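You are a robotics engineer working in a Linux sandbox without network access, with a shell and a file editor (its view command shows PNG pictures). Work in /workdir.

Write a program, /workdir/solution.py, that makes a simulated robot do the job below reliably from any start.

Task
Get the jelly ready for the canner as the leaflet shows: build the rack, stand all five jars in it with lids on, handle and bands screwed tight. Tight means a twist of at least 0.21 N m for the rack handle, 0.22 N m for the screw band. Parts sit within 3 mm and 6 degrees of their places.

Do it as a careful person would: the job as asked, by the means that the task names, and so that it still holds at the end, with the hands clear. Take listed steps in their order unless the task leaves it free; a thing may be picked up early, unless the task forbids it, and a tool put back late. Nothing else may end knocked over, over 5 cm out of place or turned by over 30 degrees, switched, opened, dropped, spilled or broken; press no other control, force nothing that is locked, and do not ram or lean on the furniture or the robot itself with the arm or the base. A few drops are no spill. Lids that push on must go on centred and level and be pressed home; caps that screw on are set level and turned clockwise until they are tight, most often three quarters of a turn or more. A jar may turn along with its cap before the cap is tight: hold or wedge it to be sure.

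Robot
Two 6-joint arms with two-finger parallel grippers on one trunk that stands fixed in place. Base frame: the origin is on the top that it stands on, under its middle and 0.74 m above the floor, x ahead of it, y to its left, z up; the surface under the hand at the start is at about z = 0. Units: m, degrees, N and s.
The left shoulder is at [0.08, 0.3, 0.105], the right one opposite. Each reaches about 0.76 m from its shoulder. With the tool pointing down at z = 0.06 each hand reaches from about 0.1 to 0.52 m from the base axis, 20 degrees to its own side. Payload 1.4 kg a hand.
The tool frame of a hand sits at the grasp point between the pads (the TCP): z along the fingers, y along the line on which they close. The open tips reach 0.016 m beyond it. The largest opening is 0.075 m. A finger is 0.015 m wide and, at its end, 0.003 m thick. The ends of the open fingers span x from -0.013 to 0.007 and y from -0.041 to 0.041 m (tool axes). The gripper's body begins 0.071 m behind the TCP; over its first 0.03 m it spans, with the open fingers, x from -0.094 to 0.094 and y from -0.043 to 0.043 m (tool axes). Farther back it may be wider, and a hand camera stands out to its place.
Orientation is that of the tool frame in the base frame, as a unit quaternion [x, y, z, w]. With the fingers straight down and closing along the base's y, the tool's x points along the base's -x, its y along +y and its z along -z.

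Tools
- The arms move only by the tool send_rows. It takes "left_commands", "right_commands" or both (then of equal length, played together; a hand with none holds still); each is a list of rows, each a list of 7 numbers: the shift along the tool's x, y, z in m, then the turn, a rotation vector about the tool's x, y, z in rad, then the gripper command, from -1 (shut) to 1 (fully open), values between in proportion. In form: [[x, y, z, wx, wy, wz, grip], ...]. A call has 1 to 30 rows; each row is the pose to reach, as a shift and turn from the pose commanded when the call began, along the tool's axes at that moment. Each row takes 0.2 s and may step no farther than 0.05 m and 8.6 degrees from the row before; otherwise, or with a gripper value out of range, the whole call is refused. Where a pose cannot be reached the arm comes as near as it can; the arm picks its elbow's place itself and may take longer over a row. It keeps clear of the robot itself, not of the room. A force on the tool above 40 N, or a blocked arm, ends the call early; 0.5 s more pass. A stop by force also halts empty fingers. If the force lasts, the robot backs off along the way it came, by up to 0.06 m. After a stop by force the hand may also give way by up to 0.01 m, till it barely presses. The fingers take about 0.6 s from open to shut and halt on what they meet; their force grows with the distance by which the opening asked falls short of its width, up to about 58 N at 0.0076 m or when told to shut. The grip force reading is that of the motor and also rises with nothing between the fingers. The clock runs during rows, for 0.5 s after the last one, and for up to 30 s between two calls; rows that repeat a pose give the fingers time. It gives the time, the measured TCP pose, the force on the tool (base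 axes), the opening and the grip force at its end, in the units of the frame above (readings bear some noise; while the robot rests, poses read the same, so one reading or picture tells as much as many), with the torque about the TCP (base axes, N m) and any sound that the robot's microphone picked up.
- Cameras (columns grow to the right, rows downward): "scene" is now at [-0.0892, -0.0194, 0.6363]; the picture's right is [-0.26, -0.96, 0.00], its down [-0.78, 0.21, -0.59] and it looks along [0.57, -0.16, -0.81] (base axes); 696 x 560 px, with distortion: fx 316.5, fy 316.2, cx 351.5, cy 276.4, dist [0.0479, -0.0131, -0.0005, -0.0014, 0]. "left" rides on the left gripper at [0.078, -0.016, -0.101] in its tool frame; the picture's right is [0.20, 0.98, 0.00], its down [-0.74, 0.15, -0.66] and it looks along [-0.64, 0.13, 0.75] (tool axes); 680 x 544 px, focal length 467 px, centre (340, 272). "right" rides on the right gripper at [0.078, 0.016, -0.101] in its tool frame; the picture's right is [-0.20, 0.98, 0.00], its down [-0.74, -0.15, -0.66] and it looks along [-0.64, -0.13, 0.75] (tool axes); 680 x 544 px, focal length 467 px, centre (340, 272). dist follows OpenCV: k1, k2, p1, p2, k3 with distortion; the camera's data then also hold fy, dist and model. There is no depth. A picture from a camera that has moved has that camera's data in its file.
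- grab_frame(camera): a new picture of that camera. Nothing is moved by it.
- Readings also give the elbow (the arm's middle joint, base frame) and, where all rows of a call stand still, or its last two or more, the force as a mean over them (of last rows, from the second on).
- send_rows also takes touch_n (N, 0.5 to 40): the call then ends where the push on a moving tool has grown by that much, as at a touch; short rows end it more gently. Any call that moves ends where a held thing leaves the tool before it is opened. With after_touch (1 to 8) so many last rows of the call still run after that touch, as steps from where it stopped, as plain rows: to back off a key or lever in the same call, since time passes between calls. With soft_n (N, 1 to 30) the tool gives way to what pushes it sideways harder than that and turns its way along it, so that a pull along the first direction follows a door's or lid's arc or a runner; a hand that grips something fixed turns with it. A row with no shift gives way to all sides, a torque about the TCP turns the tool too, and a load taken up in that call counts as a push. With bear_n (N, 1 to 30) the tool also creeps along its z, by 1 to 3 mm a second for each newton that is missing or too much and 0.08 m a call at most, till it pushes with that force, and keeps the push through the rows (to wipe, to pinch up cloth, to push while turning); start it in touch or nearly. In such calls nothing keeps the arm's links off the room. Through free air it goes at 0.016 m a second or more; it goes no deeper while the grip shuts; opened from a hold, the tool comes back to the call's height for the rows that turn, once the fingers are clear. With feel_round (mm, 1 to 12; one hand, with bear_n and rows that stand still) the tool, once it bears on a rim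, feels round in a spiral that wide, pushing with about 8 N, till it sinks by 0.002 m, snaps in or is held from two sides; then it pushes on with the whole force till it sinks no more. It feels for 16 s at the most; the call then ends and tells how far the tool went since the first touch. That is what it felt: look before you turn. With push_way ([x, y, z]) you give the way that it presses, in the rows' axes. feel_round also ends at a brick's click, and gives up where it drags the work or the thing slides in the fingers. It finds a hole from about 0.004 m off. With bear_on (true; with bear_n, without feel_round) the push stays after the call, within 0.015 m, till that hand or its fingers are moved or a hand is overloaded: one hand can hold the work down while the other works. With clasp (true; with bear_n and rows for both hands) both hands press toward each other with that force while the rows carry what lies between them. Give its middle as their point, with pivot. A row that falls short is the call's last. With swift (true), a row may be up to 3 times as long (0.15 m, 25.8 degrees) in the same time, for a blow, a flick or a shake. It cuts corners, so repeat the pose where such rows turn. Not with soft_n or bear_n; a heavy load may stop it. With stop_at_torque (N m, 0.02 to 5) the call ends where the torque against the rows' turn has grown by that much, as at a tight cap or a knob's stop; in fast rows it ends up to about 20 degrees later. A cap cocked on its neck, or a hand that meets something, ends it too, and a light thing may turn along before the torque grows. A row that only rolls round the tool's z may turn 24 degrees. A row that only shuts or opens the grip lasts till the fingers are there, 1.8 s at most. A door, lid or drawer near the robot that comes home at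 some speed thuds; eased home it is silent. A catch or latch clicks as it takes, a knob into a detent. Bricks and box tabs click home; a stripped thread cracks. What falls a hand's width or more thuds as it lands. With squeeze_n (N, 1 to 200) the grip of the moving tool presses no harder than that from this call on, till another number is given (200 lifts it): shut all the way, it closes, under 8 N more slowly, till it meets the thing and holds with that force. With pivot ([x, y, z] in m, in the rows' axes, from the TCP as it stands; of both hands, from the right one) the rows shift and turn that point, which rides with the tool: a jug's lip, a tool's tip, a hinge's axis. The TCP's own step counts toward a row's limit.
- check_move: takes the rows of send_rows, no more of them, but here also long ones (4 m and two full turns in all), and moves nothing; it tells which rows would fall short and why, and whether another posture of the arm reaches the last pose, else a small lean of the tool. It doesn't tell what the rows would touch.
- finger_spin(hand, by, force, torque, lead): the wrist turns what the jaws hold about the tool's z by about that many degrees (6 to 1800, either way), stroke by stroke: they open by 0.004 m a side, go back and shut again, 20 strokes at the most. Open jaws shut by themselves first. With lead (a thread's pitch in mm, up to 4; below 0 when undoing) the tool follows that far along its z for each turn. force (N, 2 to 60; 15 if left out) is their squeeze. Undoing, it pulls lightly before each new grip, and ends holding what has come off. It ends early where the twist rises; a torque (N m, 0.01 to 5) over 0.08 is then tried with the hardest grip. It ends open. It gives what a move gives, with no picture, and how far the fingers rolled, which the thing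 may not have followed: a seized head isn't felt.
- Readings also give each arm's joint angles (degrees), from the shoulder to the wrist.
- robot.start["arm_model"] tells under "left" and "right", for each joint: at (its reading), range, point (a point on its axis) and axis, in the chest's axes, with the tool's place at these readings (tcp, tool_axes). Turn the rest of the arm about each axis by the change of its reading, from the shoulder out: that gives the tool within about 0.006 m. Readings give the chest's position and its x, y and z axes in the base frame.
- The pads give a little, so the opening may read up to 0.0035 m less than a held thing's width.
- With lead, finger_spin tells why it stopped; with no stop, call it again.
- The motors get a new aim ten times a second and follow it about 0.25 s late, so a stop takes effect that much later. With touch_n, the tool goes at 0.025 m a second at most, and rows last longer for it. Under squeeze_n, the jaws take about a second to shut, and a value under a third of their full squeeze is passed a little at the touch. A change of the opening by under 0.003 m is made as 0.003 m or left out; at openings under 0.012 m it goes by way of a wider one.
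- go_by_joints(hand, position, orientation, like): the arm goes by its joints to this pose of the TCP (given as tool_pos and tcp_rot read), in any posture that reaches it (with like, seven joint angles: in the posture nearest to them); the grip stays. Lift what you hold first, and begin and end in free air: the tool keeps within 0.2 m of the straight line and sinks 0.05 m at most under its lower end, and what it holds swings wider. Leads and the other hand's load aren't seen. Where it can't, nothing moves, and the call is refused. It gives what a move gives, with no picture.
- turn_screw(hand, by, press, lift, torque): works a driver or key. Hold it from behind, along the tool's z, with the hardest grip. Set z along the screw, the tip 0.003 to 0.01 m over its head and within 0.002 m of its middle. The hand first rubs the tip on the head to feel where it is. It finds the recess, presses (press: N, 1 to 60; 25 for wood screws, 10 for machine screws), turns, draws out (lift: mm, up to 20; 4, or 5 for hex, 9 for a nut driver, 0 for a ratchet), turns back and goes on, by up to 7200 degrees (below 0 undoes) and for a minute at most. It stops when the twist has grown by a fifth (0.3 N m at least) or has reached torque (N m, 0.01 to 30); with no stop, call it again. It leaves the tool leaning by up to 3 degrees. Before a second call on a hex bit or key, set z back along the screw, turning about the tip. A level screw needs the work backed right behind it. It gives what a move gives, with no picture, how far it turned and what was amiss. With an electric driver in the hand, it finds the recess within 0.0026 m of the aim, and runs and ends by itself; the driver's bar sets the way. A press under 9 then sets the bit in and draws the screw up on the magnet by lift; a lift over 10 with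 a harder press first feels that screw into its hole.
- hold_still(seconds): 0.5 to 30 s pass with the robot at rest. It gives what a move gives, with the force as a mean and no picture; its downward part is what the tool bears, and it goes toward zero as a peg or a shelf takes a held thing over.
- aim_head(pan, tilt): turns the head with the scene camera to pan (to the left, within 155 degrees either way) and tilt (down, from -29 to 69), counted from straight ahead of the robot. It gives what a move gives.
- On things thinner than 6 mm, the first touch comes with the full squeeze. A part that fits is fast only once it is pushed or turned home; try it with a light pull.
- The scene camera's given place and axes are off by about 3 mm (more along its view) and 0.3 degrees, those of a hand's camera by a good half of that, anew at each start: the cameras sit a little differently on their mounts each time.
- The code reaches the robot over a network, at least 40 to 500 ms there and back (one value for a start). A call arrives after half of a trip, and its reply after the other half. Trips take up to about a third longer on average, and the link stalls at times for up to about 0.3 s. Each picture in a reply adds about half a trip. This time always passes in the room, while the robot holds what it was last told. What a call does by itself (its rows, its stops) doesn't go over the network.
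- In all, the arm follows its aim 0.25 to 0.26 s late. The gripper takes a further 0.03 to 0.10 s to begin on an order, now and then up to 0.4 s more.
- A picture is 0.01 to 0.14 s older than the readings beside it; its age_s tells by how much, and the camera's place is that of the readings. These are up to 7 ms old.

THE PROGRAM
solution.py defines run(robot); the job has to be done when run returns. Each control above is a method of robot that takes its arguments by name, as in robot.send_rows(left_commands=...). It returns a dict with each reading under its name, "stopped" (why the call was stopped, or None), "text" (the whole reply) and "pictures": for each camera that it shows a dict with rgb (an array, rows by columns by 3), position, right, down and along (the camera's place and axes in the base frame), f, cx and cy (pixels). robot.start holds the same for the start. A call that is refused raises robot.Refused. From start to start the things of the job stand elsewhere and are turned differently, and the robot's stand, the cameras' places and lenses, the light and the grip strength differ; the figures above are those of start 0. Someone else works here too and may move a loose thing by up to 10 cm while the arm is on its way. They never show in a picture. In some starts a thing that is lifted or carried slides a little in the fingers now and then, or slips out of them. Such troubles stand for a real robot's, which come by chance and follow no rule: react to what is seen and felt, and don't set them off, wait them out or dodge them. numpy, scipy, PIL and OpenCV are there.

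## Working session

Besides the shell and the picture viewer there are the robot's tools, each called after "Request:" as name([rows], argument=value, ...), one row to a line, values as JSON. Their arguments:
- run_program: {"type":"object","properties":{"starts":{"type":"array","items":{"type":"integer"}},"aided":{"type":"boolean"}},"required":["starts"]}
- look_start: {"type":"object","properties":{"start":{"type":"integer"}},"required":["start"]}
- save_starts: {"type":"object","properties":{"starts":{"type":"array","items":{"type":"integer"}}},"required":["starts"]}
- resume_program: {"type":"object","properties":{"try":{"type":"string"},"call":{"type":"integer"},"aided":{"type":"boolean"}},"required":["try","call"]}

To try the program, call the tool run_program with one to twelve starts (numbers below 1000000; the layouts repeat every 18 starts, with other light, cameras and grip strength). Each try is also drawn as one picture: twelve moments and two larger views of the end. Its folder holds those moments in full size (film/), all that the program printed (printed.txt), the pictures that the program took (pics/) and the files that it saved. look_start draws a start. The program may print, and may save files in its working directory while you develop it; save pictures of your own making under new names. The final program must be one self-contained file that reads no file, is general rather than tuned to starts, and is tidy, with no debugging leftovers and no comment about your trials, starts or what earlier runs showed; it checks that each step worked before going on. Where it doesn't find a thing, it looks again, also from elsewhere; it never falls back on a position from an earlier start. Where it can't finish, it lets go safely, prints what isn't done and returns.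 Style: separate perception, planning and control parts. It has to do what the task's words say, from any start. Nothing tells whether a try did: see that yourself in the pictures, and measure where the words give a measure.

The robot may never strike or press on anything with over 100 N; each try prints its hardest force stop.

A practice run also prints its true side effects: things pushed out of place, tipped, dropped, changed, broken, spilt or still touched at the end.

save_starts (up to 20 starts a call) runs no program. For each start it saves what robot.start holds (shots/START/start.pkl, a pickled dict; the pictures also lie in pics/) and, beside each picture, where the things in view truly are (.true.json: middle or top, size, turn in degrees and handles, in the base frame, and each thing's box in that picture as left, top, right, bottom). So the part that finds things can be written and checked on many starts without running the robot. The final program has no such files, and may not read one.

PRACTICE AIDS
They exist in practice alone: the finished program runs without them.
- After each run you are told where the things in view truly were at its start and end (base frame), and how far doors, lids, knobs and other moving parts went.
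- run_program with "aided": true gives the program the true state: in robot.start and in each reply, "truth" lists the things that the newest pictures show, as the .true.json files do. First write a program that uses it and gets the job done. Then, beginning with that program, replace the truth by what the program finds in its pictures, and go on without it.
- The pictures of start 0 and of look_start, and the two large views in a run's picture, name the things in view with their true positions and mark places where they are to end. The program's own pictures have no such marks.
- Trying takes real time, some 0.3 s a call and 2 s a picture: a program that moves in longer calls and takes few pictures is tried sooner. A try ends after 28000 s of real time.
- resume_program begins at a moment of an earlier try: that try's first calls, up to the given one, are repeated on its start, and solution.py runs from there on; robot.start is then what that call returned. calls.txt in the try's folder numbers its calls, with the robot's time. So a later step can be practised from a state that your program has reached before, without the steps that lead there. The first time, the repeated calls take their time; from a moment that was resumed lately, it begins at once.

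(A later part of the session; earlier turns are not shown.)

```bash
cd /workdir; cat dev/src/31_plan.py dev/src/24_survey.py
```

```text
# ---------------------------------------------------------------------------
# Planning: grasps, and the hops by which a part gets to its place
# ---------------------------------------------------------------------------

CROWDING_COSTS = (0, 0.7, 2.5, 7)
HOP_COST = 3.0
APPROACH, HOVER, TURNING_PLAY = 0.06, 0.016, 0.01
BAND_TILT, TWIST, FIRST_TURN = np.radians([9, 33, 70])
END_FOR_END = pose(rot((0, np.pi, 0)), 0.026 * UP)    # the spacer is the same either way up


@dataclass
class Spot:
    """A pose for a part: its place in the rack if that has a number, else somewhere outside it."""

    frame: np.ndarray
    place: int = None
    cost: float = 0.0
    empty: bool = True    # the part is yet to be lowered onto it


@dataclass
class Hop:
    """One arm takes a part, which lies at `frame`, and brings it to a spot."""

    part: Part
    frame: np.ndarray
    side: str
    grip: Grip
    lean: float
    tool: np.ndarray
    spot: Spot
    cost: float


def grasp(grip, lean, phase=0):
    """The tool's pose in the frame of a part that it holds."""
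    return backed(tool_pose(grip.height * UP, np.radians(phase), np.radians(lean)), grip.depth)


def turned(tool, frame, angle):
    """The tool's pose after the part at `frame` has been turned about its axis."""
    return frame @ pose(rot(UP * angle)) @ inverse(frame) @ tool


def tipped(tool, centre, angle):
    """The tool's pose when it leans farther by turning about a point."""
    return pose(rot(-angle * tool[:3, 1]), centre) @ shifted(tool, -centre)


def lifted(frame, tool):
    """The tool's pose after it has lifted a part from where it stood or lay."""
    return backed(tool, 0, 0.025) if abs(frame[2, 2]) > 0.7 else backed(tool, 0.02, 0.012)


def picking_poses(frame, tool):
    return [backed(tool, 0, 0.004), backed(tool, APPROACH), backed(tool, APPROACH / 2), lifted(frame, tool)]


def seating_poses(kind, frame, tool):
    poses = [backed(tool, 0, 0.002), backed(tool, 0, kind.entry - kind.seat + HOVER), backed(tool, 0.035)]
    if kind is HANDLE:
        poses += [backed(turned(tool, frame, -FIRST_TURN * part), 0, 0.005) for part in (0.35, 0.7, 1.05)]
    if kind is BAND:
        poses.append(backed(tipped(tool, frame[:3, 3], BAND_TILT), 0, 0.01))
    return poses


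def strain(q, tool):
    """How awkward a posture is."""
    spare = np.minimum(q - JOINT_LOW, JOINT_HIGH - q)
    return 0.25 * q[5] ** 2 + 0.6 * q[4] ** 2 + 3 * tool[2, 1] ** 2 + 5 * np.sum(np.maximum(0.25 - spare, 0))


def stance(model, kind, grip, spot, hold, room):
    """The cost and the tool pose of the best way round to hold a part so at a spot."""
    mover, options, best = Mover(model, grip.opening, looking=True), [], (np.inf, None)
    for k in range(kind.folds):
        tool = spot.frame @ pose(rot(UP * 2 * np.pi * k / kind.folds)) @ hold
        if abs(tool[2, 1]) < 0.52 and (q := model.joints(tool, 0.07)) is not None:
            if not spot.empty or shoulder_lever(model.side, q, spot.frame[:3, 3]) > 0.12:
                options.append((strain(q, tool), k, tool))
    for cost, _, tool in sorted(options):
        worst = 0
        for passed in picking_poses(spot.frame, tool) if spot.place is None else seating_poses(kind, spot.frame, tool):
            if worst >= len(CROWDING_COSTS) or cost + CROWDING_COSTS[worst] >= best[0]:
                break
            worst = max(worst, mover.crowding(passed, room, 0.04)[0])
        if worst < len(CROWDING_COSTS) and cost + CROWDING_COSTS[worst] < best[0]:
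            best = cost + CROWDING_COSTS[worst], tool
    return best


def parked(side):
    """A pose in which an arm hides nothing of the work from the head."""
    return forward(side, np.radians([112 * np.sign(BASES[side][1]), 10, -15, -15, 0, 0]))


def lookouts(model):
    """Poses from which a hand's camera sees the table, first of all what the arm's base hides from the head."""
    base = BASES[model.side]
    for radius, height, lean in ((0.15, 0.15, -0.12), (0.34, 0.2, 0.35)):
        for swing in np.radians([60, 5, -50]) * np.sign(base[1]):
            tools = (tool_pose(base + (radius + more) * heading(swing) + height * UP, swing, lean + more)
                     for more in np.arange(0, 0.1, 0.01))
            yield from itertools.islice((tool for tool in tools if model.joints(tool, 0.05) is not None), 1)


def plate_lookouts(model, middle):
    """Unlike postures in which a hand's camera sees the plate."""
    toward, far = bearing(middle - BASES[model.side]), distance(middle, BASES[model.side])
    for turn, back, height, lean in ((0, 0.14, 0.17, 10), (-55, 0.08, 0.16, 12), (-30, 0.04, 0.15, 25), (0, 0.18, 0.21, 25),
                                     (30, 0.04, 0.15, 25), (55, 0.08, 0.16, 12), (0, 0.08, 0.14, 5)):
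        yaw = toward + np.radians(turn) * min(1, 0.3 / far) ** 1.5
        tools = (pose(rot(np.radians(lean + 40 * more) * heading(toward - np.pi / 2)) @ tool_pose(0, yaw)[:3, :3],
                      middle - (back + more) * heading(yaw) + height * UP) for more in np.arange(0, 0.3, 0.01))
        yield from itertools.islice((tool for tool in tools if model.joints(tool, 0.05) is not None), 1)


class Planner:
    def __init__(self, world, models, shunned):
        self.world, self.models, self.shunned = world, models, shunned

    def seat_room(self, kind, place):
        """The room without what belongs in this place."""
        return Room(self.world.columns(skip=place) if kind.count > 1 else self.world.columns(without=kind))

    def free_points(self, room, radius, count):
        """Level spots near the rack that have free space of this radius and more round them."""
        world, sides = self.world, [mat[1, 3] for mat in self.world.mats]
        free = cv2.distanceTransform((room.tops[-1] < MAT_TOP + 1e-3).view(np.uint8), cv2.DIST_L2, 5) * Room.CELL
        points = np.array([(x, y, 0) for x in np.arange(0.13, world.leaflet[0, 3] - 0.05, 0.015)
                           for y in np.arange(min(sides) - 0.1, max(sides) + 0.1, 0.015)])
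        from_rack = np.hypot(*(points - world.rack[:3, 3])[:, :2].T)
        spare = np.minimum(free[room.cells(points)], from_rack - PLATE_RADIUS) - radius
        chosen = []
        for k in np.argsort(from_rack - 2 * np.minimum(spare, 0.05)):
            if (len(chosen) < count and spare[k] > 0.02 and abs(world.inside_mat(points[k])) > min(radius, 0.045) + 0.012
                    and all(distance(points[k], other) > 0.065 for other in chosen)):
                chosen.append(points[k] + world.ground(points[k]) * UP)
        return chosen

    def rests(self, part, room):
        """Spots where a part may be set down on its way. A lid is best taken up again from a puck."""
        kind = part.kind
        if kind is LID:
            spots = [Spot(pose(place=puck * (1, 1, 0) + (PUCK_TOP + 0.002) * UP)) for puck in self.world.pucks
                     if all(distance(puck, other.middle) > 0.045 for other in self.world.loose if other is not part)]
            return spots + [Spot(shifted(LID.falls[0], point), cost=6) for point in self.free_points(room, 0.022, 4)]
        spots = [Spot(pose(place=point), cost=2 * (kind is HANDLE))
                 for point in self.free_points(room, kind.hull[0][0], 14)]
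        if kind in (SPACER, HANDLE) or kind is BAND and BAND in self.world.upset:
            half = kind.hull[-1][2] / 2
            spots += [Spot(shifted(rest, point), cost=1 + 4 * (kind is BAND))
                      for point in self.free_points(room, max(half, kind.hull[0][0]) + 0.01, 5)
                      for rest in lying(half, kind.hull[-1][0], range(0, 360, 45))]
        return spots

    def nearest_rest(self, side, cargo, grip):
        """The best spot for setting down what a hand holds, or None."""
        room = Room(self.world.columns())
        options = [(stance(self.models[side], cargo.kind, grip, spot, inverse(cargo.frame), room)[0] + spot.cost, spot)
                   for spot in self.rests(cargo, room)]
        return min((option for option in options if option[0] < np.inf), key=first, default=(0, None))[1]

    def holds(self, kind, spot, room):
        """For each arm and grasp, the cost and the tool pose of holding a part at this spot."""
        found = {}
        for side, grip in itertools.product(SIDES, kind.grips if spot.place is None else kind.grips[:1]):
            if distance(spot.frame[:3, 3], BASES[side]) > 0.72:
                continue
            for lean, phase in itertools.product(grip.leans, range(0, 360 // kind.folds, 12)):
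                hold = grasp(grip, lean, phase)
                if (kind.shape.contains(apply(hold, hand_points(side, grip.width + 0.003))).any()
                        or spot.place is not None and not kind.seat_leans[0] <= lean <= kind.seat_leans[1]):
                    continue
                cost, tool = stance(self.models[side], kind, grip, spot, hold, room)
                if tool is not None:
                    slant = np.arccos(min(-tool[2, 2], 1)) if spot.place is None else 1.5 * np.radians(lean)
                    found[side, grip, lean, phase] = cost + spot.cost + slant ** 2 + self.shunned[kind, side, lean], tool
        return found

    def next_hop(self, kind, places):
        """The first hop of the cheapest way to get one of the loose parts of a kind into one of these places."""
        parts = [part for part in self.world.loose if part.kind is kind]
        rooms = {part: Room(self.world.columns(part)) for part in parts}
        picks = [(part, frame, self.holds(kind, Spot(frame, empty=False), rooms[part])) for part in parts
                 for frame in [part.frame] + [part.frame @ END_FOR_END] * (kind is SPACER)]
        picks, onward = [pick for pick in picks if pick[2]], {}
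        for place in places:
            spot = Spot(self.world.rack @ self.world.seat(kind, place), place)
            self.merge(onward, spot, self.holds(kind, spot, self.seat_room(kind, place)), 0)
        best = self.cheapest(picks, onward)
        if not picks or best and best.cost < 2 * HOP_COST:
            return best
        part = min(picks, key=lambda pick: min(map(first, pick[2].values())))[0]
        rests = [(spot, self.holds(kind, spot, rooms[part])) for spot in self.rests(part, rooms[part])]
        for _ in range(3):
            before = dict(onward)
            for spot, holds in rests:
                rest = min((cost + before[key][0] for key, (cost, _) in holds.items() if key in before), default=np.inf)
                self.merge(onward, spot, holds, rest + HOP_COST)
        by_rests = self.cheapest([pick for pick in picks if pick[0] is part], onward)
        return min(filter(None, (best, by_rests)), key=lambda hop: hop.cost, default=None)

    @staticmethod
    def merge(onward, spot, holds, rest):
        """Notes this spot as the one to go to with each grasp for which it is the cheapest so far."""
        for key, (cost, _) in holds.items():
            if cost + rest < onward.get(key, (np.inf,))[0]:
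                onward[key] = cost + rest, spot

    @staticmethod
    def cheapest(picks, onward):
        hops = [Hop(part, frame, *key[:3], tool, onward[key][1], cost + onward[key][0])
                for part, frame, holds in picks for key, (cost, tool) in holds.items() if key in onward]
        return min(hops, key=lambda hop: hop.cost, default=None)

    def turning(self, kind, place, frame):
        """The arm, tool pose and angle for the longest clockwise strokes on a part in the rack, or None."""
        room, grip, options, step = self.seat_room(kind, place), kind.grips[0], [], np.pi / 18
        for side, lean in itertools.product(SIDES, LEANS):
            mover, looker = (Mover(self.models[side], grip.width + TURNING_PLAY, None, looking) for looking in (0, 1))
            tools = [turned(frame @ grasp(grip, lean), frame, -k * step) for k in range(36)]
            crowding = np.array([mover.crowding(tool, room, 0.07)[0] for tool in tools])
            for start, tool in enumerate(tools):
                at_start = max(looker.crowding(backed(tool, back), room, 0.07)[0] for back in (0.01, 0.025))
                for count in range(3, 19 if kind is HANDLE else 10):
                    if (worst := max(at_start, np.roll(crowding, -start)[:count + 1].max())) >= len(CROWDING_COSTS):
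                        break
                    middle = tools[(start + count // 2) % 36]
                    cost = (25 / count + CROWDING_COSTS[int(worst)] + 2 * np.radians(lean) ** 2
                            + strain(mover.model.joints(middle), middle))
                    options.append((cost, side, tool, count * step))
        return min(options, key=first)[1:] if options else None

    def lifts(self, place):
        """The arms, leans and tool poses that can take a sealed jar out of its ring, the best first."""
        spot = Spot(self.world.rack @ self.world.placed[SEALED_JAR, place], place)
        holds = self.holds(SEALED_JAR, spot, self.seat_room(SEALED_JAR, place))
        return [(side, lean, tool) for (side, _, lean, _), (_, tool) in sorted(holds.items(), key=lambda h: h[1][0])]

    def meeting(self, side, held, room):
        """Where one hand can twist a jar's band while the other holds its glass.

        Returns the first one's pose and the other's in the jar's frame, or None."""
        other, width = opposite(side), SEALED_JAR.grips[0].width + TURNING_PLAY
        twister, bare = Mover(self.models[side], width, Part(SEALED_JAR, held)), Mover(self.models[side], width)
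        holder, best = Mover(self.models[other], FULL_OPENING), (0.012, None)
        for z, tilt, x, y in itertools.product((0.08, 0.11, 0.14), (35, 50), (0.2, 0.16, 0.24, 0.28),
                                               (0.06, 0.12, 0, -0.06)):
            foot = np.array([x, np.sign(BASES[side][1]) * y, z])
            toward = bearing(foot - BASES[other])
            jar = pose(rot(np.radians(tilt) * heading(toward + np.pi / 2)), foot)
            for lean in (85, 70):
                hold = jar @ grasp(GLASS_GRIP, lean + tilt, np.degrees(toward))
                crowding, q = holder.crowding(hold, room, 0.15)
                if crowding or holder.crowding(backed(hold, APPROACH), room, 0.1)[0]:
                    continue
                body = cKDTree(holder.body(hold, q))
                for spin in np.radians(range(0, 360, 20)):
                    tools = [turned(jar @ inverse(held), jar, spin - angle) for angle in (0, TWIST / 2, TWIST)]
                    states = [twister.crowding(tool, room, 0.1) for tool in tools]
                    if not any(crowding for crowding, _ in states):
                        arms = np.vstack([bare.body(tool, q) for tool, (_, q) in zip(tools, states)])
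                        between = min(body.query(arms, distance_upper_bound=0.04)[0].min(), 0.04)
                        best = max(best, (between, (tools[0], inverse(tools[0] @ held) @ hold)), key=first)
            if best[0] > 0.026:
                break
        return best[1]


# ---------------------------------------------------------------------------
# Perception: the table as the head camera shows it
# ---------------------------------------------------------------------------

# Log ratios of red and of blue to green, counted from those of the table's wood.
COLOURS = {'wood': (0.02, 0), 'mat': (-0.51, 0.16), 'steel': (-0.29, 0.36), 'jelly': (0.18, 0.3),
           'knob': (0.72, 0.28), 'gold': (-0.14, -0.25), 'cloth': (-0.8, 0.45)}
MAT_TOP = 0.008
MAT_CORNERS = np.array([(-0.15, -0.136, 0), (0.15, -0.136, 0), (0.15, 0.136, 0), (-0.15, 0.136, 0)])
STRIP_CORNERS = np.array([(-0.15, 0.185, 0), (0.17, 0.185, 0), (0.17, 0.4, 0), (-0.15, 0.4, 0)])    # from a mat's middle
LEAFLET_CORNERS = np.array([(0.13, 0.209, 0.22), (0, 0.209, 0.003), (0, -0.209, 0.003), (0.13, -0.209, 0.22)])
MAT = Lines((MAT_CORNERS[k - 1], MAT_CORNERS[k], 40) for k in range(4))
LEAFLET = Lines((LEAFLET_CORNERS[k], LEAFLET_CORNERS[k + 1], 40) for k in range(3))
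LEVEL = np.array([0.01, 0.01, 1e-4, 1e-4, 1e-4, 0.04])    # spread of a thing that can only slide and turn


class Overview:
    """A picture from the head, redrawn as plans of the table: one for each colour and height."""

    CELL = 0.0025
    GRID = np.stack(np.meshgrid(np.arange(-0.04, 0.72, CELL), np.arange(-0.85, 0.85, CELL), [0.0], indexing='ij'),
                    -1)[:, :, 0]

    def __init__(self, view):
        self.view = view
        tones = np.log(cv2.GaussianBlur(view.rgb.astype(np.float32), (0, 0), 0.6) + 4)
        chroma = tones[..., [0, 2]] - tones[..., 1:2]
        pixels = view.project(self.GRID[:240:4, 140:-140:4])
        table = sample(chroma, pixels)[view.shows(pixels)]
        wood = table[(table[:, 0] > 0.15) & (table[:, 1] < -0.15)]
        chroma -= np.median(wood, 0) if len(wood) > 20 else (0.3, -0.42)
        likeness = np.array([np.exp(-np.sum((chroma - c) ** 2, -1) / 0.03) for c in COLOURS.values()], np.float32)
        self.shares = dict(zip(COLOURS, likeness / (likeness.sum(0) + 1e-3)))
        self.shares['red'] = self.shares['jelly'] + self.shares['knob']
        self.pixels = cache(lambda height: view.project(self.GRID + height * UP))

    def plan(self, colour, height, unseen=0.0):
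        """How much of a colour shows at each spot of that height."""
        pixels = self.pixels(round(height, 3))
        return np.where(self.view.shows(pixels), sample(self.shares[colour], pixels), np.float32(unseen))

    def patch(self, colour, height, length, width, ahead=0.0):
        """A colour's mean share in a rectangle round each spot, or round a spot that lies farther ahead."""
        mean = cv2.blur(self.plan(colour, height, unseen=0.4), (round(width / self.CELL), round(length / self.CELL)))
        return np.roll(mean, -round(ahead / self.CELL), 0)

    def peaks(self, score, apart, count):
        """The cells of the highest scores that are not too near each other."""
        size = 2 * round(apart / self.CELL) + 1
        cells = np.argwhere((score == cv2.dilate(score, np.ones((size, size), np.uint8))) & (score > 0.01))
        return [tuple(cell) for cell in cells[np.argsort(-score[tuple(cells.T)])[:count]]]

    def best_fits(self, shape, score, height, count):
        fits = [fit_outline(self.view, shape, [pose(place=self.GRID[cell] + height * UP)], LEVEL, 0.01)
                for cell in self.peaks(score, 0.08, count)]
        return [frame for frame, fit in sorted(fits, key=second, reverse=True) if fit > 0.35]

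    def find_mats(self):
        score = self.patch('mat', MAT_TOP, 0.3, 0.27) - self.patch('mat', MAT_TOP, 0.34, 0.31)
        return self.best_fits(MAT, score * (score > 0.06), MAT_TOP, 2)

    def find_leaflet(self):
        score = (self.patch('steel', 0.017, 0.02, 0.42, 0.01) - self.patch('steel', 0, 0.02, 0.42, -0.01)
                 - 0.6 * self.patch('steel', 0.017, 0.02, 0.48, 0.01))
        score[-20:] = 0
        return self.best_fits(LEAFLET, score, 0, 1)

    def find_plate(self):
        score = self.patch('steel', PLATE_TOP, 0.17, 0.17) - 1.3 * self.patch('steel', PLATE_TOP, 0.27, 0.27)
        return self.best_fits(PLATE, score, 0, 3)[:1]

    def candidates(self, kind, rests, zone, count):
        """Poses within the zone at which a kind's marks show best, each with how well they do."""
        @cache
        def contrast(colour, height, size):
            plan = self.plan(colour, height)
            near, far = (cv2.GaussianBlur(plan, (0, 0), sigma / self.CELL) for sigma in (0.7 * size, 2.5 * size))
            return near - 1.2 * far

        def score(rest):
            by_colour = {}
            for colour, point, size in kind.marks:
                x, y, z = apply(rest, point)
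                plan, cells = contrast(colour, round(z + MAT_TOP / 2, 3), size), np.rint(np.divide((x, y), self.CELL))
                by_colour.setdefault(colour, []).append(np.roll(plan, -cells.astype(int), (0, 1)))
            means = np.maximum([np.mean(plans, 0) for plans in by_colour.values()], 0)
            return means.prod(0) ** (1 / len(means)) * zone

        scores = np.array([score(rest) for rest in rests])
        best = scores.max(0)
        return [(shifted(rests[scores[:, row, column].argmax()], self.GRID[row, column]), best[row, column])
                for row, column in self.peaks(best, 0.03, count)]


def hide_robot(view, arms):
    """Masks the mast, the arms and the plates that they stand on."""
    view.hide(tube_points((0, 0, -0.02), (0, 0, 0.06), 0.06))
    view.hide(tube_points((0, 0, 0), (-0.12, 0, 0.45), 0.028))
    for arm in arms:
        view.hide(BASES[arm.side] + box_points((-0.04, -0.105, 0), (0.04, 0.105, 0.01), 1))
        for link, points in zip(arm.model.links(arm.q), (COLUMN, UPPER_ARM, FOREARM, WRIST)):
            view.hide(apply(link, points))
        view.hide(apply(arm.tool, hand_points(arm.side, FULL_OPENING)))
```

```bash
cd /workdir; cat dev/src/30_room.py dev/src/21_fit.py; cat dev/lib.py dev/n.sh dev/mock.py
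```

```text
# ---------------------------------------------------------------------------
# Planning: free space and routes through it
# ---------------------------------------------------------------------------

def box_points(low, high, step=0.009):
    """Points on the faces of a box."""
    ticks = [np.linspace(a, b, int(abs(b - a) / step) + 2) for a, b in zip(low, high)]
    points = np.stack(np.meshgrid(*ticks), -1).reshape(-1, 3)
    return points[np.any((points == low) | (points == high), axis=1)]


def tube_points(a, b, radius, step=0.02):
    """Points on the wall of a tube from a to b."""
    middles, ways = along_line(a, b, int(np.linalg.norm(np.subtract(b, a)) / step) + 2)
    across = np.linalg.svd(ways[:1])[2][1:]
    return (middles[:, None] + radius * ring(10)[0][:, :2] @ across).reshape(-1, 3)


@cache
def hand_points(side, width):
    """Points on the hand's skin, in tool axes."""
    pieces = [box_points(PALM.min(0), PALM.max(0), 0.012),
              apply(camera_mount(side), box_points((-0.0115, -0.0115, -0.023), (0.0115, 0.0115, 0))),
              tube_points((0.08, 0, -0.11), (-0.02, 0, -0.114), 0.007, 0.012),
              tube_points((-0.044, 0, -0.086), (-0.044, 0, -0.2), 0.031), tube_points((-0.08, 0, -0.086), (-0.08, 0, -0.11), 0.018)]
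    for z in np.linspace(0.0155, -0.066, 16):
        low, high, thick = (np.interp(-z, -FINGER_LEVELS[:, 0], FINGER_LEVELS[:, k]) for k in (1, 2, 3))
        for y in (width / 2, width / 2 + thick):
            line = np.linspace((low, y, z), (high, y, z), int((high - low) / 0.008) + 2)
            pieces += [line, line * (1, -1, 1)]
    return np.vstack(pieces)


COLUMN = tube_points((0, 0, 0), (0, 0, 0.14), 0.055)
UPPER_ARM = tube_points((0.02, 0, 0.09), (0.02, 0, 0.39), 0.05)
FOREARM = np.vstack([tube_points((0.06, 0, 0.425), (0.28, 0, 0.429), 0.04),
                     tube_points((0.02, -0.05, 0.369), (0.02, 0.05, 0.369), 0.05)])
WRIST = np.vstack([tube_points((0.24, 0, 0.355), (0.37, 0, 0.355), 0.034),
                   tube_points((0.265, -0.045, 0.429), (0.265, 0.045, 0.429), 0.036)])


CHANCE = np.random.default_rng(0)
LEVERS = np.array([0.35, 0.35, 0.3, 0.22, 0.2, 0.1])    # m that the hand moves for a radian of each joint
REACH_MARKS = np.array([(0, 0, 0.02), (0.1, 0, -0.1), (-0.1, 0.05, -0.06), (-0.1, -0.05, -0.06)])


def travel(a, b):
    """How far the hand's outermost corners move from one pose to another."""
    return np.linalg.norm(apply(a, REACH_MARKS) - apply(b, REACH_MARKS), axis=1).max()


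def backed(tool, back, up=0.0):
    return shifted(tool, up * UP - back * tool[:3, 2])


class Room:
    """The height of whatever stands on each spot of the table, with everything grown by several margins."""

    MARGINS = (0.014, 0.008, 0.003, 0.0)
    CELL = 0.002
    CORNER = np.array([-0.5, -0.9])
    SHAPE = np.array([900, 650])

    def __init__(self, columns, bodies=None):
        """A column is a ground outline, a radius round that and a height. Bodies are points on the other arm."""
        self.bodies = None if bodies is None else cKDTree(bodies)
        self.tops = np.empty((len(self.MARGINS), *self.SHAPE), np.float32)
        for top, margin in zip(self.tops, self.MARGINS):
            top[:] = 0.3 * margin
            for outline, radius, height in sorted(columns, key=lambda column: column[2]):
                cells = np.round((np.reshape(outline, (-1, 3))[:, :2] - self.CORNER) / self.CELL * 8).astype(np.int32)
                level = height + margin * (1 if height > 0.02 else 0.3)
                cv2.fillConvexPoly(top, cells, level, shift=3)
                cv2.polylines(top, [cells[np.r_[:len(cells), 0]]], False, level,
                              max(1, round(2 * (radius + margin) / self.CELL)), shift=3)

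    def cells(self, points):
        cells = ((points[..., :2] - self.CORNER) / self.CELL + 0.5).astype(int)
        return np.clip(cells[..., 1], 0, self.SHAPE[0] - 1), np.clip(cells[..., 0], 0, self.SHAPE[1] - 1)

    def crowding(self, points):
        """How many of the margins these points break."""
        rows, columns = self.cells(points)
        broken = int(np.sum(np.any(points[:, 2] <= self.tops[:, rows, columns], axis=1)))
        if self.bodies is not None and broken < len(self.MARGINS):
            nearest = self.bodies.query(points[::2], distance_upper_bound=0.03)[0].min()
            broken = max(broken, int(np.sum(nearest < np.add(self.MARGINS, 0.008))))
        return broken


class Mover:
    """An arm with a certain opening and cargo (a part in tool axes), for asking where it may be."""

    def __init__(self, model, width, cargo=None, looking=False):
        """If it is looking, the line from its camera to the fingers has to be free, too."""
        self.model, self.side, self.cargo = model, model.side, cargo
        self.points = hand_points(self.side, round(width, 3))
        if looking:
            self.points = np.vstack([self.points, np.linspace(model.mount[:3, 3], (0, 0, 0.03), 21)[1:13]])
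        if cargo:
            self.points = np.vstack([self.points, hull_points(cargo.kind, cargo.frame)])

    def body(self, tool, q):
        links = self.model.links(q)
        return np.vstack([apply(tool, self.points), apply(links[2], FOREARM), apply(links[3], WRIST)])

    def crowding(self, tool, room, margin=0.03):
        """How many of the room's margins the arm breaks in this pose, and its joints; infinitely many out of reach."""
        q = self.model.joints(tool, margin)
        return np.inf if q is None else room.crowding(self.body(tool, q)), q

    def route(self, start, goal, room):
        """A free way between two poses, as wide of things as may be: the joints at its corners, or None."""
        ends = [(end, *self.crowding(end, room, -0.1)) for end in (start, goal)]
        if any(q is None for _, _, q in ends):
            return None
        lowest = min(start[2, 3], goal[2, 3], 0.08) - 0.012
        steepest = self.cargo and max(map(self.tilt, (start, goal))) + self.cargo.kind.tilt

        def fits(q):
            tool = self.model.tool(q)
            if tool[2, 3] < lowest or self.cargo and self.tilt(tool) > steepest:
                return False
            crowding, solved = self.crowding(tool, room, -0.1)
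            allowed = max(usual, *(min(tight, 3) - int(travel(tool, end) / 0.03) for end, tight, _ in ends))
            return crowding <= allowed and abs(solved[0] - q[0]) < 0.01 and self.wrist_radius(tool) > 0.04

        limits = JOINT_LOW + self.model.offset + 0.05, JOINT_HIGH + self.model.offset - 0.05
        for usual, tries in ((0, 250), (1, 250), (2, 1200)):
            if corners := find_way(ends[0][2], ends[1][2], limits, fits, tries):
                return straighten(corners, fits)
        return None

    def tilt(self, tool):
        return np.arccos(np.clip((tool @ self.cargo.frame)[2, 2], -1, 1))

    def wrist_radius(self, tool):
        return distance(apply(tool, WRIST_CENTRE), BASES[self.side])


def span(a, b):
    """About how far the hand moves between two joint positions."""
    return np.linalg.norm((b - a) * LEVERS, axis=-1)


def steps(a, b):
    return np.linspace(a, b, int(span(a, b) / 0.008) + 2)[1:]


def is_free(a, b, fits):
    path = steps(a, b)
    return all(fits(path[k]) for k in sorted(range(len(path) - 1), key=lambda k: -(k + 1 & ~k)))


def find_way(start, goal, limits, fits, tries):
    """Grows a tree of free straight moves from either end, toward random aims and each other, till they meet."""
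    if is_free(start, goal, fits):
        return [start, goal]
    trees = [[start]], [[goal]]
    for count in range(tries):
        aim = np.clip(start + (goal - start) * CHANCE.uniform(-0.2, 1.2, 6) + CHANCE.normal(0, 0.3, 6), *limits)
        chains = {}
        for end in (count % 2, 1 - count % 2):
            chain = trees[end][span(np.array([chain[-1] for chain in trees[end]]), aim).argmin()]
            if reached := list(itertools.takewhile(fits, steps(chain[-1], aim))):
                trees[end].extend(chain + [q] for q in reached[::-4])
                chain = chain + reached[-1:]
            chains[end], aim = chain, chain[-1]
        if span(chains[0][-1], chains[1][-1]) < 1e-6:
            return chains[0] + chains[1][-2::-1]
    return None


def straighten(corners, fits):
    """Shortens a way by going, from either end in turn, straight to the farthest point that can be reached."""
    for _ in range(4 if len(corners) > 2 else 0):
        points = [corners[0], *itertools.chain(*(steps(a, b)[::-3][::-1] for a, b in zip(corners, corners[1:])))]
        reached = [0]
        while (here := reached[-1]) < len(points) - 1:
            farther = range(len(points) - 1, here + 1, -1)
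            reached.append(next((k for k in farther if is_free(points[here], points[k], fits)), here + 1))
        corners = [points[k] for k in reached[::-1]]
    return corners


# ---------------------------------------------------------------------------
# Perception: fitting a part's outline to a picture
# ---------------------------------------------------------------------------

EDGE_LEVEL = 0.12    # change of tone over two pixels that counts as half an edge


def ring(count):
    """Outward directions and tangents round a level circle."""
    angles = (np.arange(count) + 0.5) * 2 * np.pi / count
    out = np.c_[np.cos(angles), np.sin(angles), np.zeros(count)]
    return out, np.cross(UP, out)


def along_line(a, b, count):
    a, b = np.asarray(a, float), np.asarray(b, float)
    return a + (np.arange(count)[:, None] + 0.5) / count * (b - a), np.tile(unit(b - a), (count, 1))


class Lines:
    """A shape whose outline is the same straight edges from every side: (from, to, number of points)."""

    middle = np.zeros(3)

    def __init__(self, edges):
        self.traced = tuple(map(np.vstack, zip(*(along_line(*edge) for edge in edges))))

    def outline(self, eye):
        return self.traced


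class Turned:
    """A part that is round about its z, with its origin in its foot. Sizes are (radius, height) in mm."""

    def __init__(self, solid, rims, walls=()):
        self.rims = np.reshape(rims, (-1, 2)) / 1000
        self.walls = np.reshape(walls, (-1, 2, 2)) / 1000
        self.middle = np.mean(solid, 0) * (0, 0.001) @ [[0, 0, 0], UP]
        section = np.zeros((520, 160), np.uint8)
        both_halves = [(20 + 4 * (r if r > 0 else -5), 20 + 4 * z) for r, z in solid]
        cv2.fillPoly(section, [np.round(both_halves).astype(np.int32)], 1)
        self.section = cv2.erode(section, np.ones((3, 3), np.uint8))

    def contains(self, points):
        column = np.minimum(20.5 + 4000 * np.hypot(points[..., 0], points[..., 1]), 159).astype(int)
        return self.section[np.clip(20.5 + 4000 * points[..., 2], 0, 519).astype(int), column]

    def blocks(self, points, eye):
        """Whether the part itself stands between these points and the eye."""
        way = (eye - points) / np.linalg.norm(eye - points, axis=1, keepdims=True)
        return self.contains(points[:, None] + way[:, None] * np.geomspace(0.0008, 0.12, 60)[:, None]).any(1)

    def edges(self, eye):
        pieces = []
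        for radius, height in self.rims:
            out, tangent = ring(int(14 + 1500 * radius))
            pieces.append((out * radius + height * UP, tangent))
        for (r0, z0), (r1, z1) in self.walls:
            cosine = (r0 + (r1 - r0) / (z1 - z0) * (eye[2] - z0)) / max(np.hypot(eye[0], eye[1]), 1e-6)
            for turn in (-1, 1) if abs(cosine) < 1 else ():
                out = heading(bearing(eye) + turn * np.arccos(cosine))
                pieces.append(along_line(out * r0 + z0 * UP, out * r1 + z1 * UP, int(2 + 400 * abs(z1 - z0))))
        return pieces

    def outline(self, eye):
        """Points on the edges that show from the eye, and the edges' directions there."""
        points, tangents = map(np.vstack, zip(*self.edges(eye)))
        shown = ~self.blocks(points, eye)
        return points[shown], tangents[shown]


class Wheel(Turned):
    """A turned part with level rings of round section: wires, or the rounded edges of a knob."""

    def __init__(self, hub, ring_middles, ring_radius, wire_radius):
        super().__init__(*hub)
        self.ring_middles, self.ring_radius, self.wire_radius = ring_middles, ring_radius, wire_radius

    def edges(self, eye):
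        pieces = super().edges(eye)
        out, tangent = ring(24)
        for middle in self.ring_middles:
            wire = middle + out * self.ring_radius
            across = np.cross(tangent, eye - wire)
            across *= self.wire_radius / np.linalg.norm(across, axis=1, keepdims=True)
            pieces += [(wire + across, tangent), (wire - across, tangent)]
        return pieces


class Group:
    """Parts, each a shape and a pose, as one shape. Others may stand in the way without counting to it."""

    middle = np.zeros(3)

    def __init__(self, members, screens=()):
        self.members, self.screens = list(members), list(screens)

    def outline(self, eye):
        pieces = []
        for member in self.members:
            shape, frame = member
            points, tangents = shape.outline(apply(inverse(frame), eye))
            points, tangents = apply(frame, points), tangents @ frame[:3, :3].T
            for other in self.members + self.screens:
                if other is not member and len(points):
                    shown = ~other[0].blocks(apply(inverse(other[1]), points), apply(inverse(other[1]), eye))
                    points, tangents = points[shown], tangents[shown]
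            pieces.append((points, tangents))
        return tuple(map(np.vstack, zip(*pieces)))


def trace(view, shape, frame):
    """The outline of a shape where the picture shows it: base-frame points, pixels and pixel normals."""
    points, tangents = shape.outline(apply(inverse(frame), view.eye))
    points, tangents = apply(frame, points), tangents @ frame[:3, :3].T
    pixels = view.project(points)
    way = view.project(points + 1e-4 * tangents) - pixels
    normals = way[:, ::-1] * (1, -1) / np.maximum(np.linalg.norm(way, axis=1, keepdims=True), 1e-9)
    shown = view.shows(pixels)
    return points[shown], pixels[shown], normals[shown]


def point_weights(view, points, pixels):
    """Lets outline points count for less where they crowd together, as on a rim that is seen edge on."""
    apart = 0.0014 * view.focal / np.linalg.norm(points.mean(0) - view.eye)
    return 1 / cKDTree(pixels).query_ball_point(pixels, apart, return_length=True)


def edge_strength(view, pixels, normals):
    """How plainly an edge runs through each pixel across its normal, from 0 to 1."""
    xx, xy, yy = np.moveaxis(sample(view.slopes(), pixels), -1, 0)
    across = np.abs(xx * normals[..., 0] ** 2 + 2 * xy * normals[..., 0] * normals[..., 1] + yy * normals[..., 1] ** 2)
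    plain = np.maximum(np.sqrt(across) - np.sqrt(np.abs(xx + yy - across)), 0)
    return plain / (plain + EDGE_LEVEL)


def nearest_edges(view, pixels, normals, reach):
    """For each pixel, the distance along its normal to the likeliest edge, and that edge's strength."""
    steps = np.arange(-np.ceil(2 * reach) - 1, np.ceil(2 * reach) + 2) / 2
    line = pixels[:, None] + normals[:, None] * steps[:, None]
    sideways = normals[:, None, ::-1] * (1.3, -1.3)
    strength = sum(edge_strength(view, line + k * sideways, normals[:, None]) for k in (-1, 0, 1)) / 3
    before, peak, after = strength[:, :-2], strength[:, 1:-1], strength[:, 2:]
    merit = np.where((peak > before) & (peak >= after), peak, 0) * np.exp(-(steps[1:-1] / reach) ** 2)
    best = np.arange(len(pixels)), merit.argmax(1)
    bend = np.minimum(before[best] - 2 * peak[best] + after[best], -1e-6)
    distance = steps[1:-1][best[1]] + np.clip(0.25 * (before[best] - after[best]) / bend, -0.25, 0.25)
    return distance, np.where(merit[best] > 0, peak[best], 0)


def best_shifts(view, pixels, normals, weights, reach, count):
    """The shifts of an outline in the picture, within reach, that lay it on most edges."""
    steps = np.arange(-reach, reach + 1, 1.5)
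    shifts = np.stack(np.meshgrid(steps, steps), -1).reshape(-1, 2)
    thin = slice(None, None, len(pixels) // 120 + 1)
    score = (edge_strength(view, shifts[:, None] + pixels[thin], normals[thin]) @ weights[thin]).reshape(len(steps), -1)
    score = cv2.GaussianBlur(score.astype(np.float32), (0, 0), 0.8)
    peaks = np.flatnonzero(score == cv2.dilate(score, np.ones((5, 5), np.uint8)))
    return shifts[peaks[np.argsort(-score.ravel()[peaks])[:count]]]


def settle_outline(view, shape, frame, guess, spread, axes, reaches):
    """Draws the outline onto the nearest edges, held near the guess by the spread of each motion."""
    to_base = np.kron(np.eye(2), axes)
    for reach in reaches:
        points, pixels, normals = trace(view, shape, frame)
        if len(points) < 12:
            break
        distance, strength = nearest_edges(view, pixels, normals, reach)
        strength *= point_weights(view, points, pixels)
        pivot, held = apply(frame, shape.middle), apply(guess, shape.middle)
        slope = np.stack([np.sum((view.project(points + 1e-5 * a) - pixels) * normals, 1) for a in np.eye(3)], 1) * 1e5
        rates = np.c_[slope, np.cross(points - pivot, slope)] @ to_base * spread
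        strayed = np.r_[pivot - held, gap(guess, frame)[3:]] @ to_base / spread
        step = np.zeros(6)
        for _ in range(5):
            weight = 0.4 * strength / (1 + ((distance - rates @ step) / (0.3 * reach)) ** 2) ** 2
            step = np.linalg.solve((rates.T * weight) @ rates + np.eye(6), (rates.T * weight) @ distance - strayed)
        step = to_base @ (step * spread)
        frame = pose(rot(step[3:]), pivot + step[:3]) @ shifted(frame, -pivot)
    return frame


def support(view, shape, frame):
    """How well the picture bears out this pose, from 0 to 1."""
    points, pixels, normals = trace(view, shape, frame)
    if len(pixels) < 12:
        return 0.0
    distance, strength = nearest_edges(view, pixels, normals, 2)
    return float(np.average(np.minimum(strength / 0.4, 1) * np.exp(-(distance / 1.2) ** 2),
                            weights=point_weights(view, points, pixels)))


def fit_outline(view, shape, guesses, spread, search, axes=np.eye(3)):
    """The pose, within `search` m of one of the guesses, that fits the picture best, and its support."""
    best = guesses[0], 0.0
    for guess in guesses:
        points, pixels, normals = trace(view, shape, guess)
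        if len(points) < 12:
            continue
        middle = apply(guess, shape.middle)
        scale = view.focal / ((middle - view.eye) @ view.frame[:3, 2])
        wide = axes * np.asarray(spread[:3]) ** 2 @ axes.T
        rates = np.stack([view.project(middle + 1e-4 * a) - view.project(middle) for a in np.eye(3)], 1) * 1e4
        for shift in best_shifts(view, pixels, normals, point_weights(view, points, pixels), min(search * scale, 70), 3):
            start = shifted(guess, wide @ rates.T @ np.linalg.solve(rates @ wide @ rates.T, shift))
            frame = settle_outline(view, shape, start, guess, np.asarray(spread), axes, (5, 4, 3, 2.5, 2, 2))
            best = max(best, (frame, support(view, shape, frame)), key=second)
    return best


import sys, glob, os, pickle, cv2, numpy as np
np.set_printoptions(precision=3,suppress=True,linewidth=190)
exec(''.join(open(f).read() for f in sorted(glob.glob('/workdir/dev/src/*.py'))))
def load(run):
    run=sorted(glob.glob(f'/workdir/runs/{run}*'))[0]
    log=pickle.load(open(run+'/log.pkl','rb'))
    fs=sorted([f for f in glob.glob(f'{run}/pics/*.png') if not os.path.basename(f).startswith('000_')],key=lambda f:int(os.path.basename(f).split('_')[0]))
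    pics=[e for e in log if 'pic' in e]
    fs=fs[len(fs)-len(pics):]
    for e,f in zip(pics,fs):
        e['cam']=list(e['pic'])[0]; e['p']=e['pic'][e['cam']]; e['file']=f
    return log,[None]+pics
def picture(e): return dict(e['p'],rgb=cv2.imread(e['file'])[:,:,::-1].copy())
def view_of(e):
    v=View(picture(e),e['state'][e['cam']]['cam'] if e['cam']!='scene' and 'state' in e else None)
    return v
def grid(ims,cols,out):
    ims=list(ims)
    while len(ims)%cols: ims.append(np.zeros_like(ims[0]))
    cv2.imwrite(f'/workdir/tmp/{out}.png',np.vstack([np.hstack(ims[i:i+cols]) for i in range(0,len(ims),cols)])[:,:,::-1])
def show(v,items,Z=3,S=110,c=None,asp=.7):
    P=[trace(v,sh,F)[1] for sh,F in items]; c=np.vstack(P).mean(0).round() if c is None else np.array(c)
    im=cv2.warpAffine(v.rgb,np.array([[Z,0,-Z*(c[0]-S)+(Z-1)/2],[0,Z,-Z*(c[1]-S*asp)+(Z-1)/2]],float),(int(2*S*Z),int(2*asp*S*Z)),flags=cv2.INTER_CUBIC)
    for px,col in zip(P,((0,0,255),(0,255,0),(255,0,255),(0,255,255))*9):
        for p in px: cv2.circle(im,tuple(((p-(c-(S,S*asp)))*Z+(Z-1)/2).round().astype(int)),2 if Z>2 else 1,col,-1)
    return im
def hview(e):
    v=view_of(e); st=e['state'][e['cam']]; hide_hand(v,st['tool'],st['width']); return v,st['tool']
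def world_of(e):
    w=World(); d=e['world']; K={k.name:k for k in KINDS+(SEALED_JAR,)}
    w.mats,w.leaflet,w.rack,w.cloth,w.pucks=d['mats'],d['leaflet'],d['rack'],d['cloth'],d['pucks']
    w.loose=[Part(K[n],F,s) for n,F,s in d['loose']]; w.ghosts=[Part(K[n],F,s) for n,F,s in d['ghosts']]
    w.placed={(K[n],p):F for (n,p),F in d['placed'].items()}; w.tight={(K[n],p) for n,p in d['tight']}; w.sealed=d.get('sealed',set()); w.upset={K[n] for n in d.get('upset',())}
    return w
def note(*a,**k): pass
def loose_of(w,kind,near=None):
    ps=[p for p in w.loose if p.kind is kind]
    return ps[0] if near is None else min(ps,key=lambda p:distance(p.middle,near))
def tru(e,name): return [(t['centre'],t['yaw'],t['tilt']) for t in e['truth'] if name in t['name']]
#!/bin/bash
# n.sh run [from to] : notes without routine lines
awk -v a=${2:-0} -v b=${3:-99999} '$1>=a && $1<=b' /workdir/runs/$1*/notes.txt | grep -v -E " (go|survey) " | sed -e 's/  */ /g' | cut -c1-${W:-190}
"""Control-flow test: an ideal robot, perception stubbed by the planner's own world."""
import sys; __name__='x'; sys.modules['x']=sys.modules['__main__']; exec(open('/workdir/dev/sv1.py').read())
import traceback
def build(st):
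    w,d,v=surveyed(st); w.rack=pose(rot(UP*np.radians([t for t in LAY[st] if 'plate' in t['name']][0]['yaw']+90)),w.rack[:3,3]*(1,1,0))
    for kind in (SPACER,BAND,LID):
        for t in LAY[st]:
            if NM[kind.name] in t['name']:
                c=np.array(t['centre']); 
                if kind is SPACER:
                    w.loose=[p for p in w.loose if p.kind is not SPACER]
                    w.loose.append(Part(kind,shifted(pose() if t['tilt']<45 else lying(.013,.01,[t['yaw']+90])[0],c*(1,1,0)+w.ground(c)*UP)))
                elif all(distance(c,p.middle)>.03 for p in w.loose if p.kind is kind) and sum(p.kind is kind for p in w.loose)<5: w.loose.append(Part(kind,pose(place=c*(1,1,0)+w.ground(c,.02)*UP)))
    for p in w.loose:
        if p.kind is LID: p.frame=pose(place=p.frame[:3,3]*(1,1,0)+.019*UP)
        elif p.upright and abs(w.inside_mat(p.frame[:3,3]))>.03 and p.kind is not SPACER: p.frame=pose(rot(UP*bearing(p.frame[:3,0])),p.frame[:3,3]*(1,1,0)+w.ground(p.frame[:3,3])*UP)
    return w
STAND_TILT*=0; FRICTION*=0; FLEX*=0; BACKLASH*=0; STIFFNESS*=1e6
class Robot:
    class Refused(Exception): pass
    def __init__(s):
        s.q={side:np.radians([0,25,-14.5,-10.3,0,0]) for side in SIDES}; s.t=0; s.start=s.reply(); s.start['head pan, tilt']=(0,50); s.grip={side:1 for side in SIDES}
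    def reply(s):
        r={'stopped':None,'t':s.t}
        for side,q in s.q.items():
            T=forward(side,q); a=np.degrees(q*((-1,1,1,1,-1,-1) if side=='left' else 1))+(0,0,90,90,90,0)
            r.update({side+'_joint angles':np.insert(a,2,0),side+'_tool_pos':T[:3,3],side+'_tcp_rot':Rotation.from_matrix(T[:3,:3]).as_quat(),side+'_gripper_width':(getattr(s,'grip',{}).get(side,1)+1)/2*.075 or .04,side+'_wrist_force':(0,0,0),side+'_torque':(0,0,0)})
        return r
    def send_rows(s,left_commands=None,right_commands=None,**k):
        side,rows=('left',left_commands) if left_commands else ('right',right_commands)
        assert 1<=len(rows)<=30; last=np.eye(4)
        for row in rows:
            F=nudge(np.array(row)); g=gap(last,F); assert np.linalg.norm(g[:3])<=.05 and np.linalg.norm(g[3:])<=np.radians(8.6); last=F
        q=solve_joints(side,forward(side,s.q[side])@last); assert q is not None
        s.q[side]=q; s.grip[side]=rows[-1][6]; s.t+=.2*len(rows)+.9; return s.reply()
    def go_by_joints(s,**k): s.t+=1; return s.reply()
    def aim_head(s,**k): s.t+=1; return s.reply()
class FakeView:
    def hide(s,*a): pass
    eye=np.zeros(3)
S=types.SimpleNamespace(out='',twist=0,rng=None,dropped=[],p=0,slipped=set(),strokes=0,cpu=0)
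def note(*words,**kw):
    if words[0]=='HOP':
        v=kw['hop']; S.out+=' %s:%s%d%s(%.0f)'%(words[1][:2],v.side[0]+'s'*v.part.kind.grips.index(v.grip),v.lean,'>' if v.spot.place is not None else '^' if v.spot.frame[2,2]>.7 else '_',v.cost)
    if words[0]=='TURNING': S.out+='[%s%.0f]'%(words[1][0],kw['deg'])
    if words[0]=='LIFT': S.out+='{%s%d}'%(words[1][0],kw['lean'])
    if words[0]=='SETBACK': S.out+=' !!'+words[1]+' @'+'<'.join(f.name for f in traceback.extract_tb(sys.exc_info()[2])[::-1][:4])+'!!'
    if words[0]=='stroke': S.strokes+=1
def look(s): s.link.robot.t+=.8; return FakeView()
Hand.look=look; Job.head_view=lambda s,*a: FakeView(); Job.find_table=lambda s:None; Job.calibrate=lambda s:None
World.follow_plate=lambda s,v:None
def update(w,v):
    w.loose+=S.dropped; S.dropped=[]
    w.loose+=[g for g in w.ghosts]; w.ghosts=[]
real_update=World.update
def holds(h,grip): return h.side not in S.slipped
Hand.holds=holds
_go=Hand.go
def go(h,*a):
    _go(h,*a)
    if h.cargo and h.side not in S.slipped and S.rng.random()<S.p:
        w=h.world; k=h.cargo.kind; rests=list(k.rests)+list(k.falls); room=Room(w.columns())
        pts=S.job.planner.free_points(room,max(k.hull[0][0],.03),14); pt=pts[S.rng.integers(len(pts))]
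        R=rests[S.rng.integers(len(rests))] if k is not LID else k.falls[0]
        S.dropped.append(Part(k,shifted(R,pt))); S.slipped.add(h.side); S.out+=' <drop %s %s>'%(k.name,'up' if R[2,2]>.7 else 'flip' if R[2,2]<-.7 else 'lie')
Hand.go=go
_rec=Job.recover
def recover(j):
    try: _rec(j)
    finally: S.slipped-={s for s in SIDES if j.hands[s].cargo is None}
Job.recover=recover
locate=lambda v,w,p,s:p.frame
locate_in_hand=lambda v,t,c,g:c.frame
locate_rack=lambda v,w,wide=False:w.rack
locate_carried=lambda v,c,f:f
def locate_racked(v,w,shape,frame,place):
    if shape is BAND.shape and sys._getframe(2).f_code.co_name=='run_down': return shifted(frame,-.0008*UP)
    return frame
def twist_about(h,frame):
    f=sys._getframe(1).f_code.co_name
    if f=='stroke': return .5*(h.world.handle_turn>np.radians(1400) and (HANDLE,0) not in h.world.tight)
    if f=='wring' or f=='<listcomp>': S.twist+=.1; return S.twist
    return 0
Arm.twist_about=twist_about
_route=Mover.route
def route(m,a,b,room):
    t=time.time(); r=_route(m,a,b,room)
    if time.time()-t>8: S.out+='(slow %.0fs)'%(time.time()-t)
    if r: S.len+=sum(span(a,b) for a,b in zip(r,r[1:])); S.legs+=len(r)-1; S.n+=1; S.cpu+=time.time()-t; S.worst=max(S.worst,len(r)-1)
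    if r is None:
        S.nr=getattr(S,'nr',0)+1; h=S.job.hands[m.side]
        pickle.dump((m.side,a,b,room.tops,None if room.bodies is None else room.bodies.data,h.grip.width if h.cargo else h.opening,h.cargo and (h.cargo.kind.name,h.cargo.frame)),open(f'/workdir/tmp/nr_{S.st}_{S.nr}.pkl','wb')); S.out+=f'(nr_{S.st}_{S.nr})'
    return r
Mover.route=route
_lower=Arm.lower
def lower(h,point,height,**k):
    f=sys._getframe(1).f_code.co_name
    return _lower(h,point,height+(.008 if f=='set_down' else .008 if h.cargo.kind is HANDLE else .004 if h.cargo.kind is LID else 0),**k)
Arm.lower=lower
def mock(st,p=0,seed=0):
    robot=Robot(); job=Job(robot); World.update=real_update; w=build(st); World.update=update; job.world.__dict__.update(w.__dict__); S.job=job; S.st=st; S.nr=0; S.len=S.legs=S.n=S.cpu=S.worst=0
    for k in (LID,BAND,JAR):
        while job.world.missing(k): job.world.loose.append(Part(k,shifted(k.rests[0],job.planner.free_points(Room(job.world.columns()),.03,9)[-1])))
    S.out=''; S.rng=np.random.default_rng(seed+st); S.p=p; S.dropped=[]; S.slipped=set(); t=time.time()
    try: job.attempt(job.work); job.finish()
    except Exception: traceback.print_exc()
    print(st,S.out,'| sim %.0f cpu %.0f routes %d legs %d worst %d len %.1f cpu %.0f'%(robot.t,time.time()-t,S.n,S.legs,S.worst,S.len,S.cpu),flush=True)
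if len(sys.argv)>2:
    for st in map(int,sys.argv[2:]): mock(st,float(sys.argv[1]))
```

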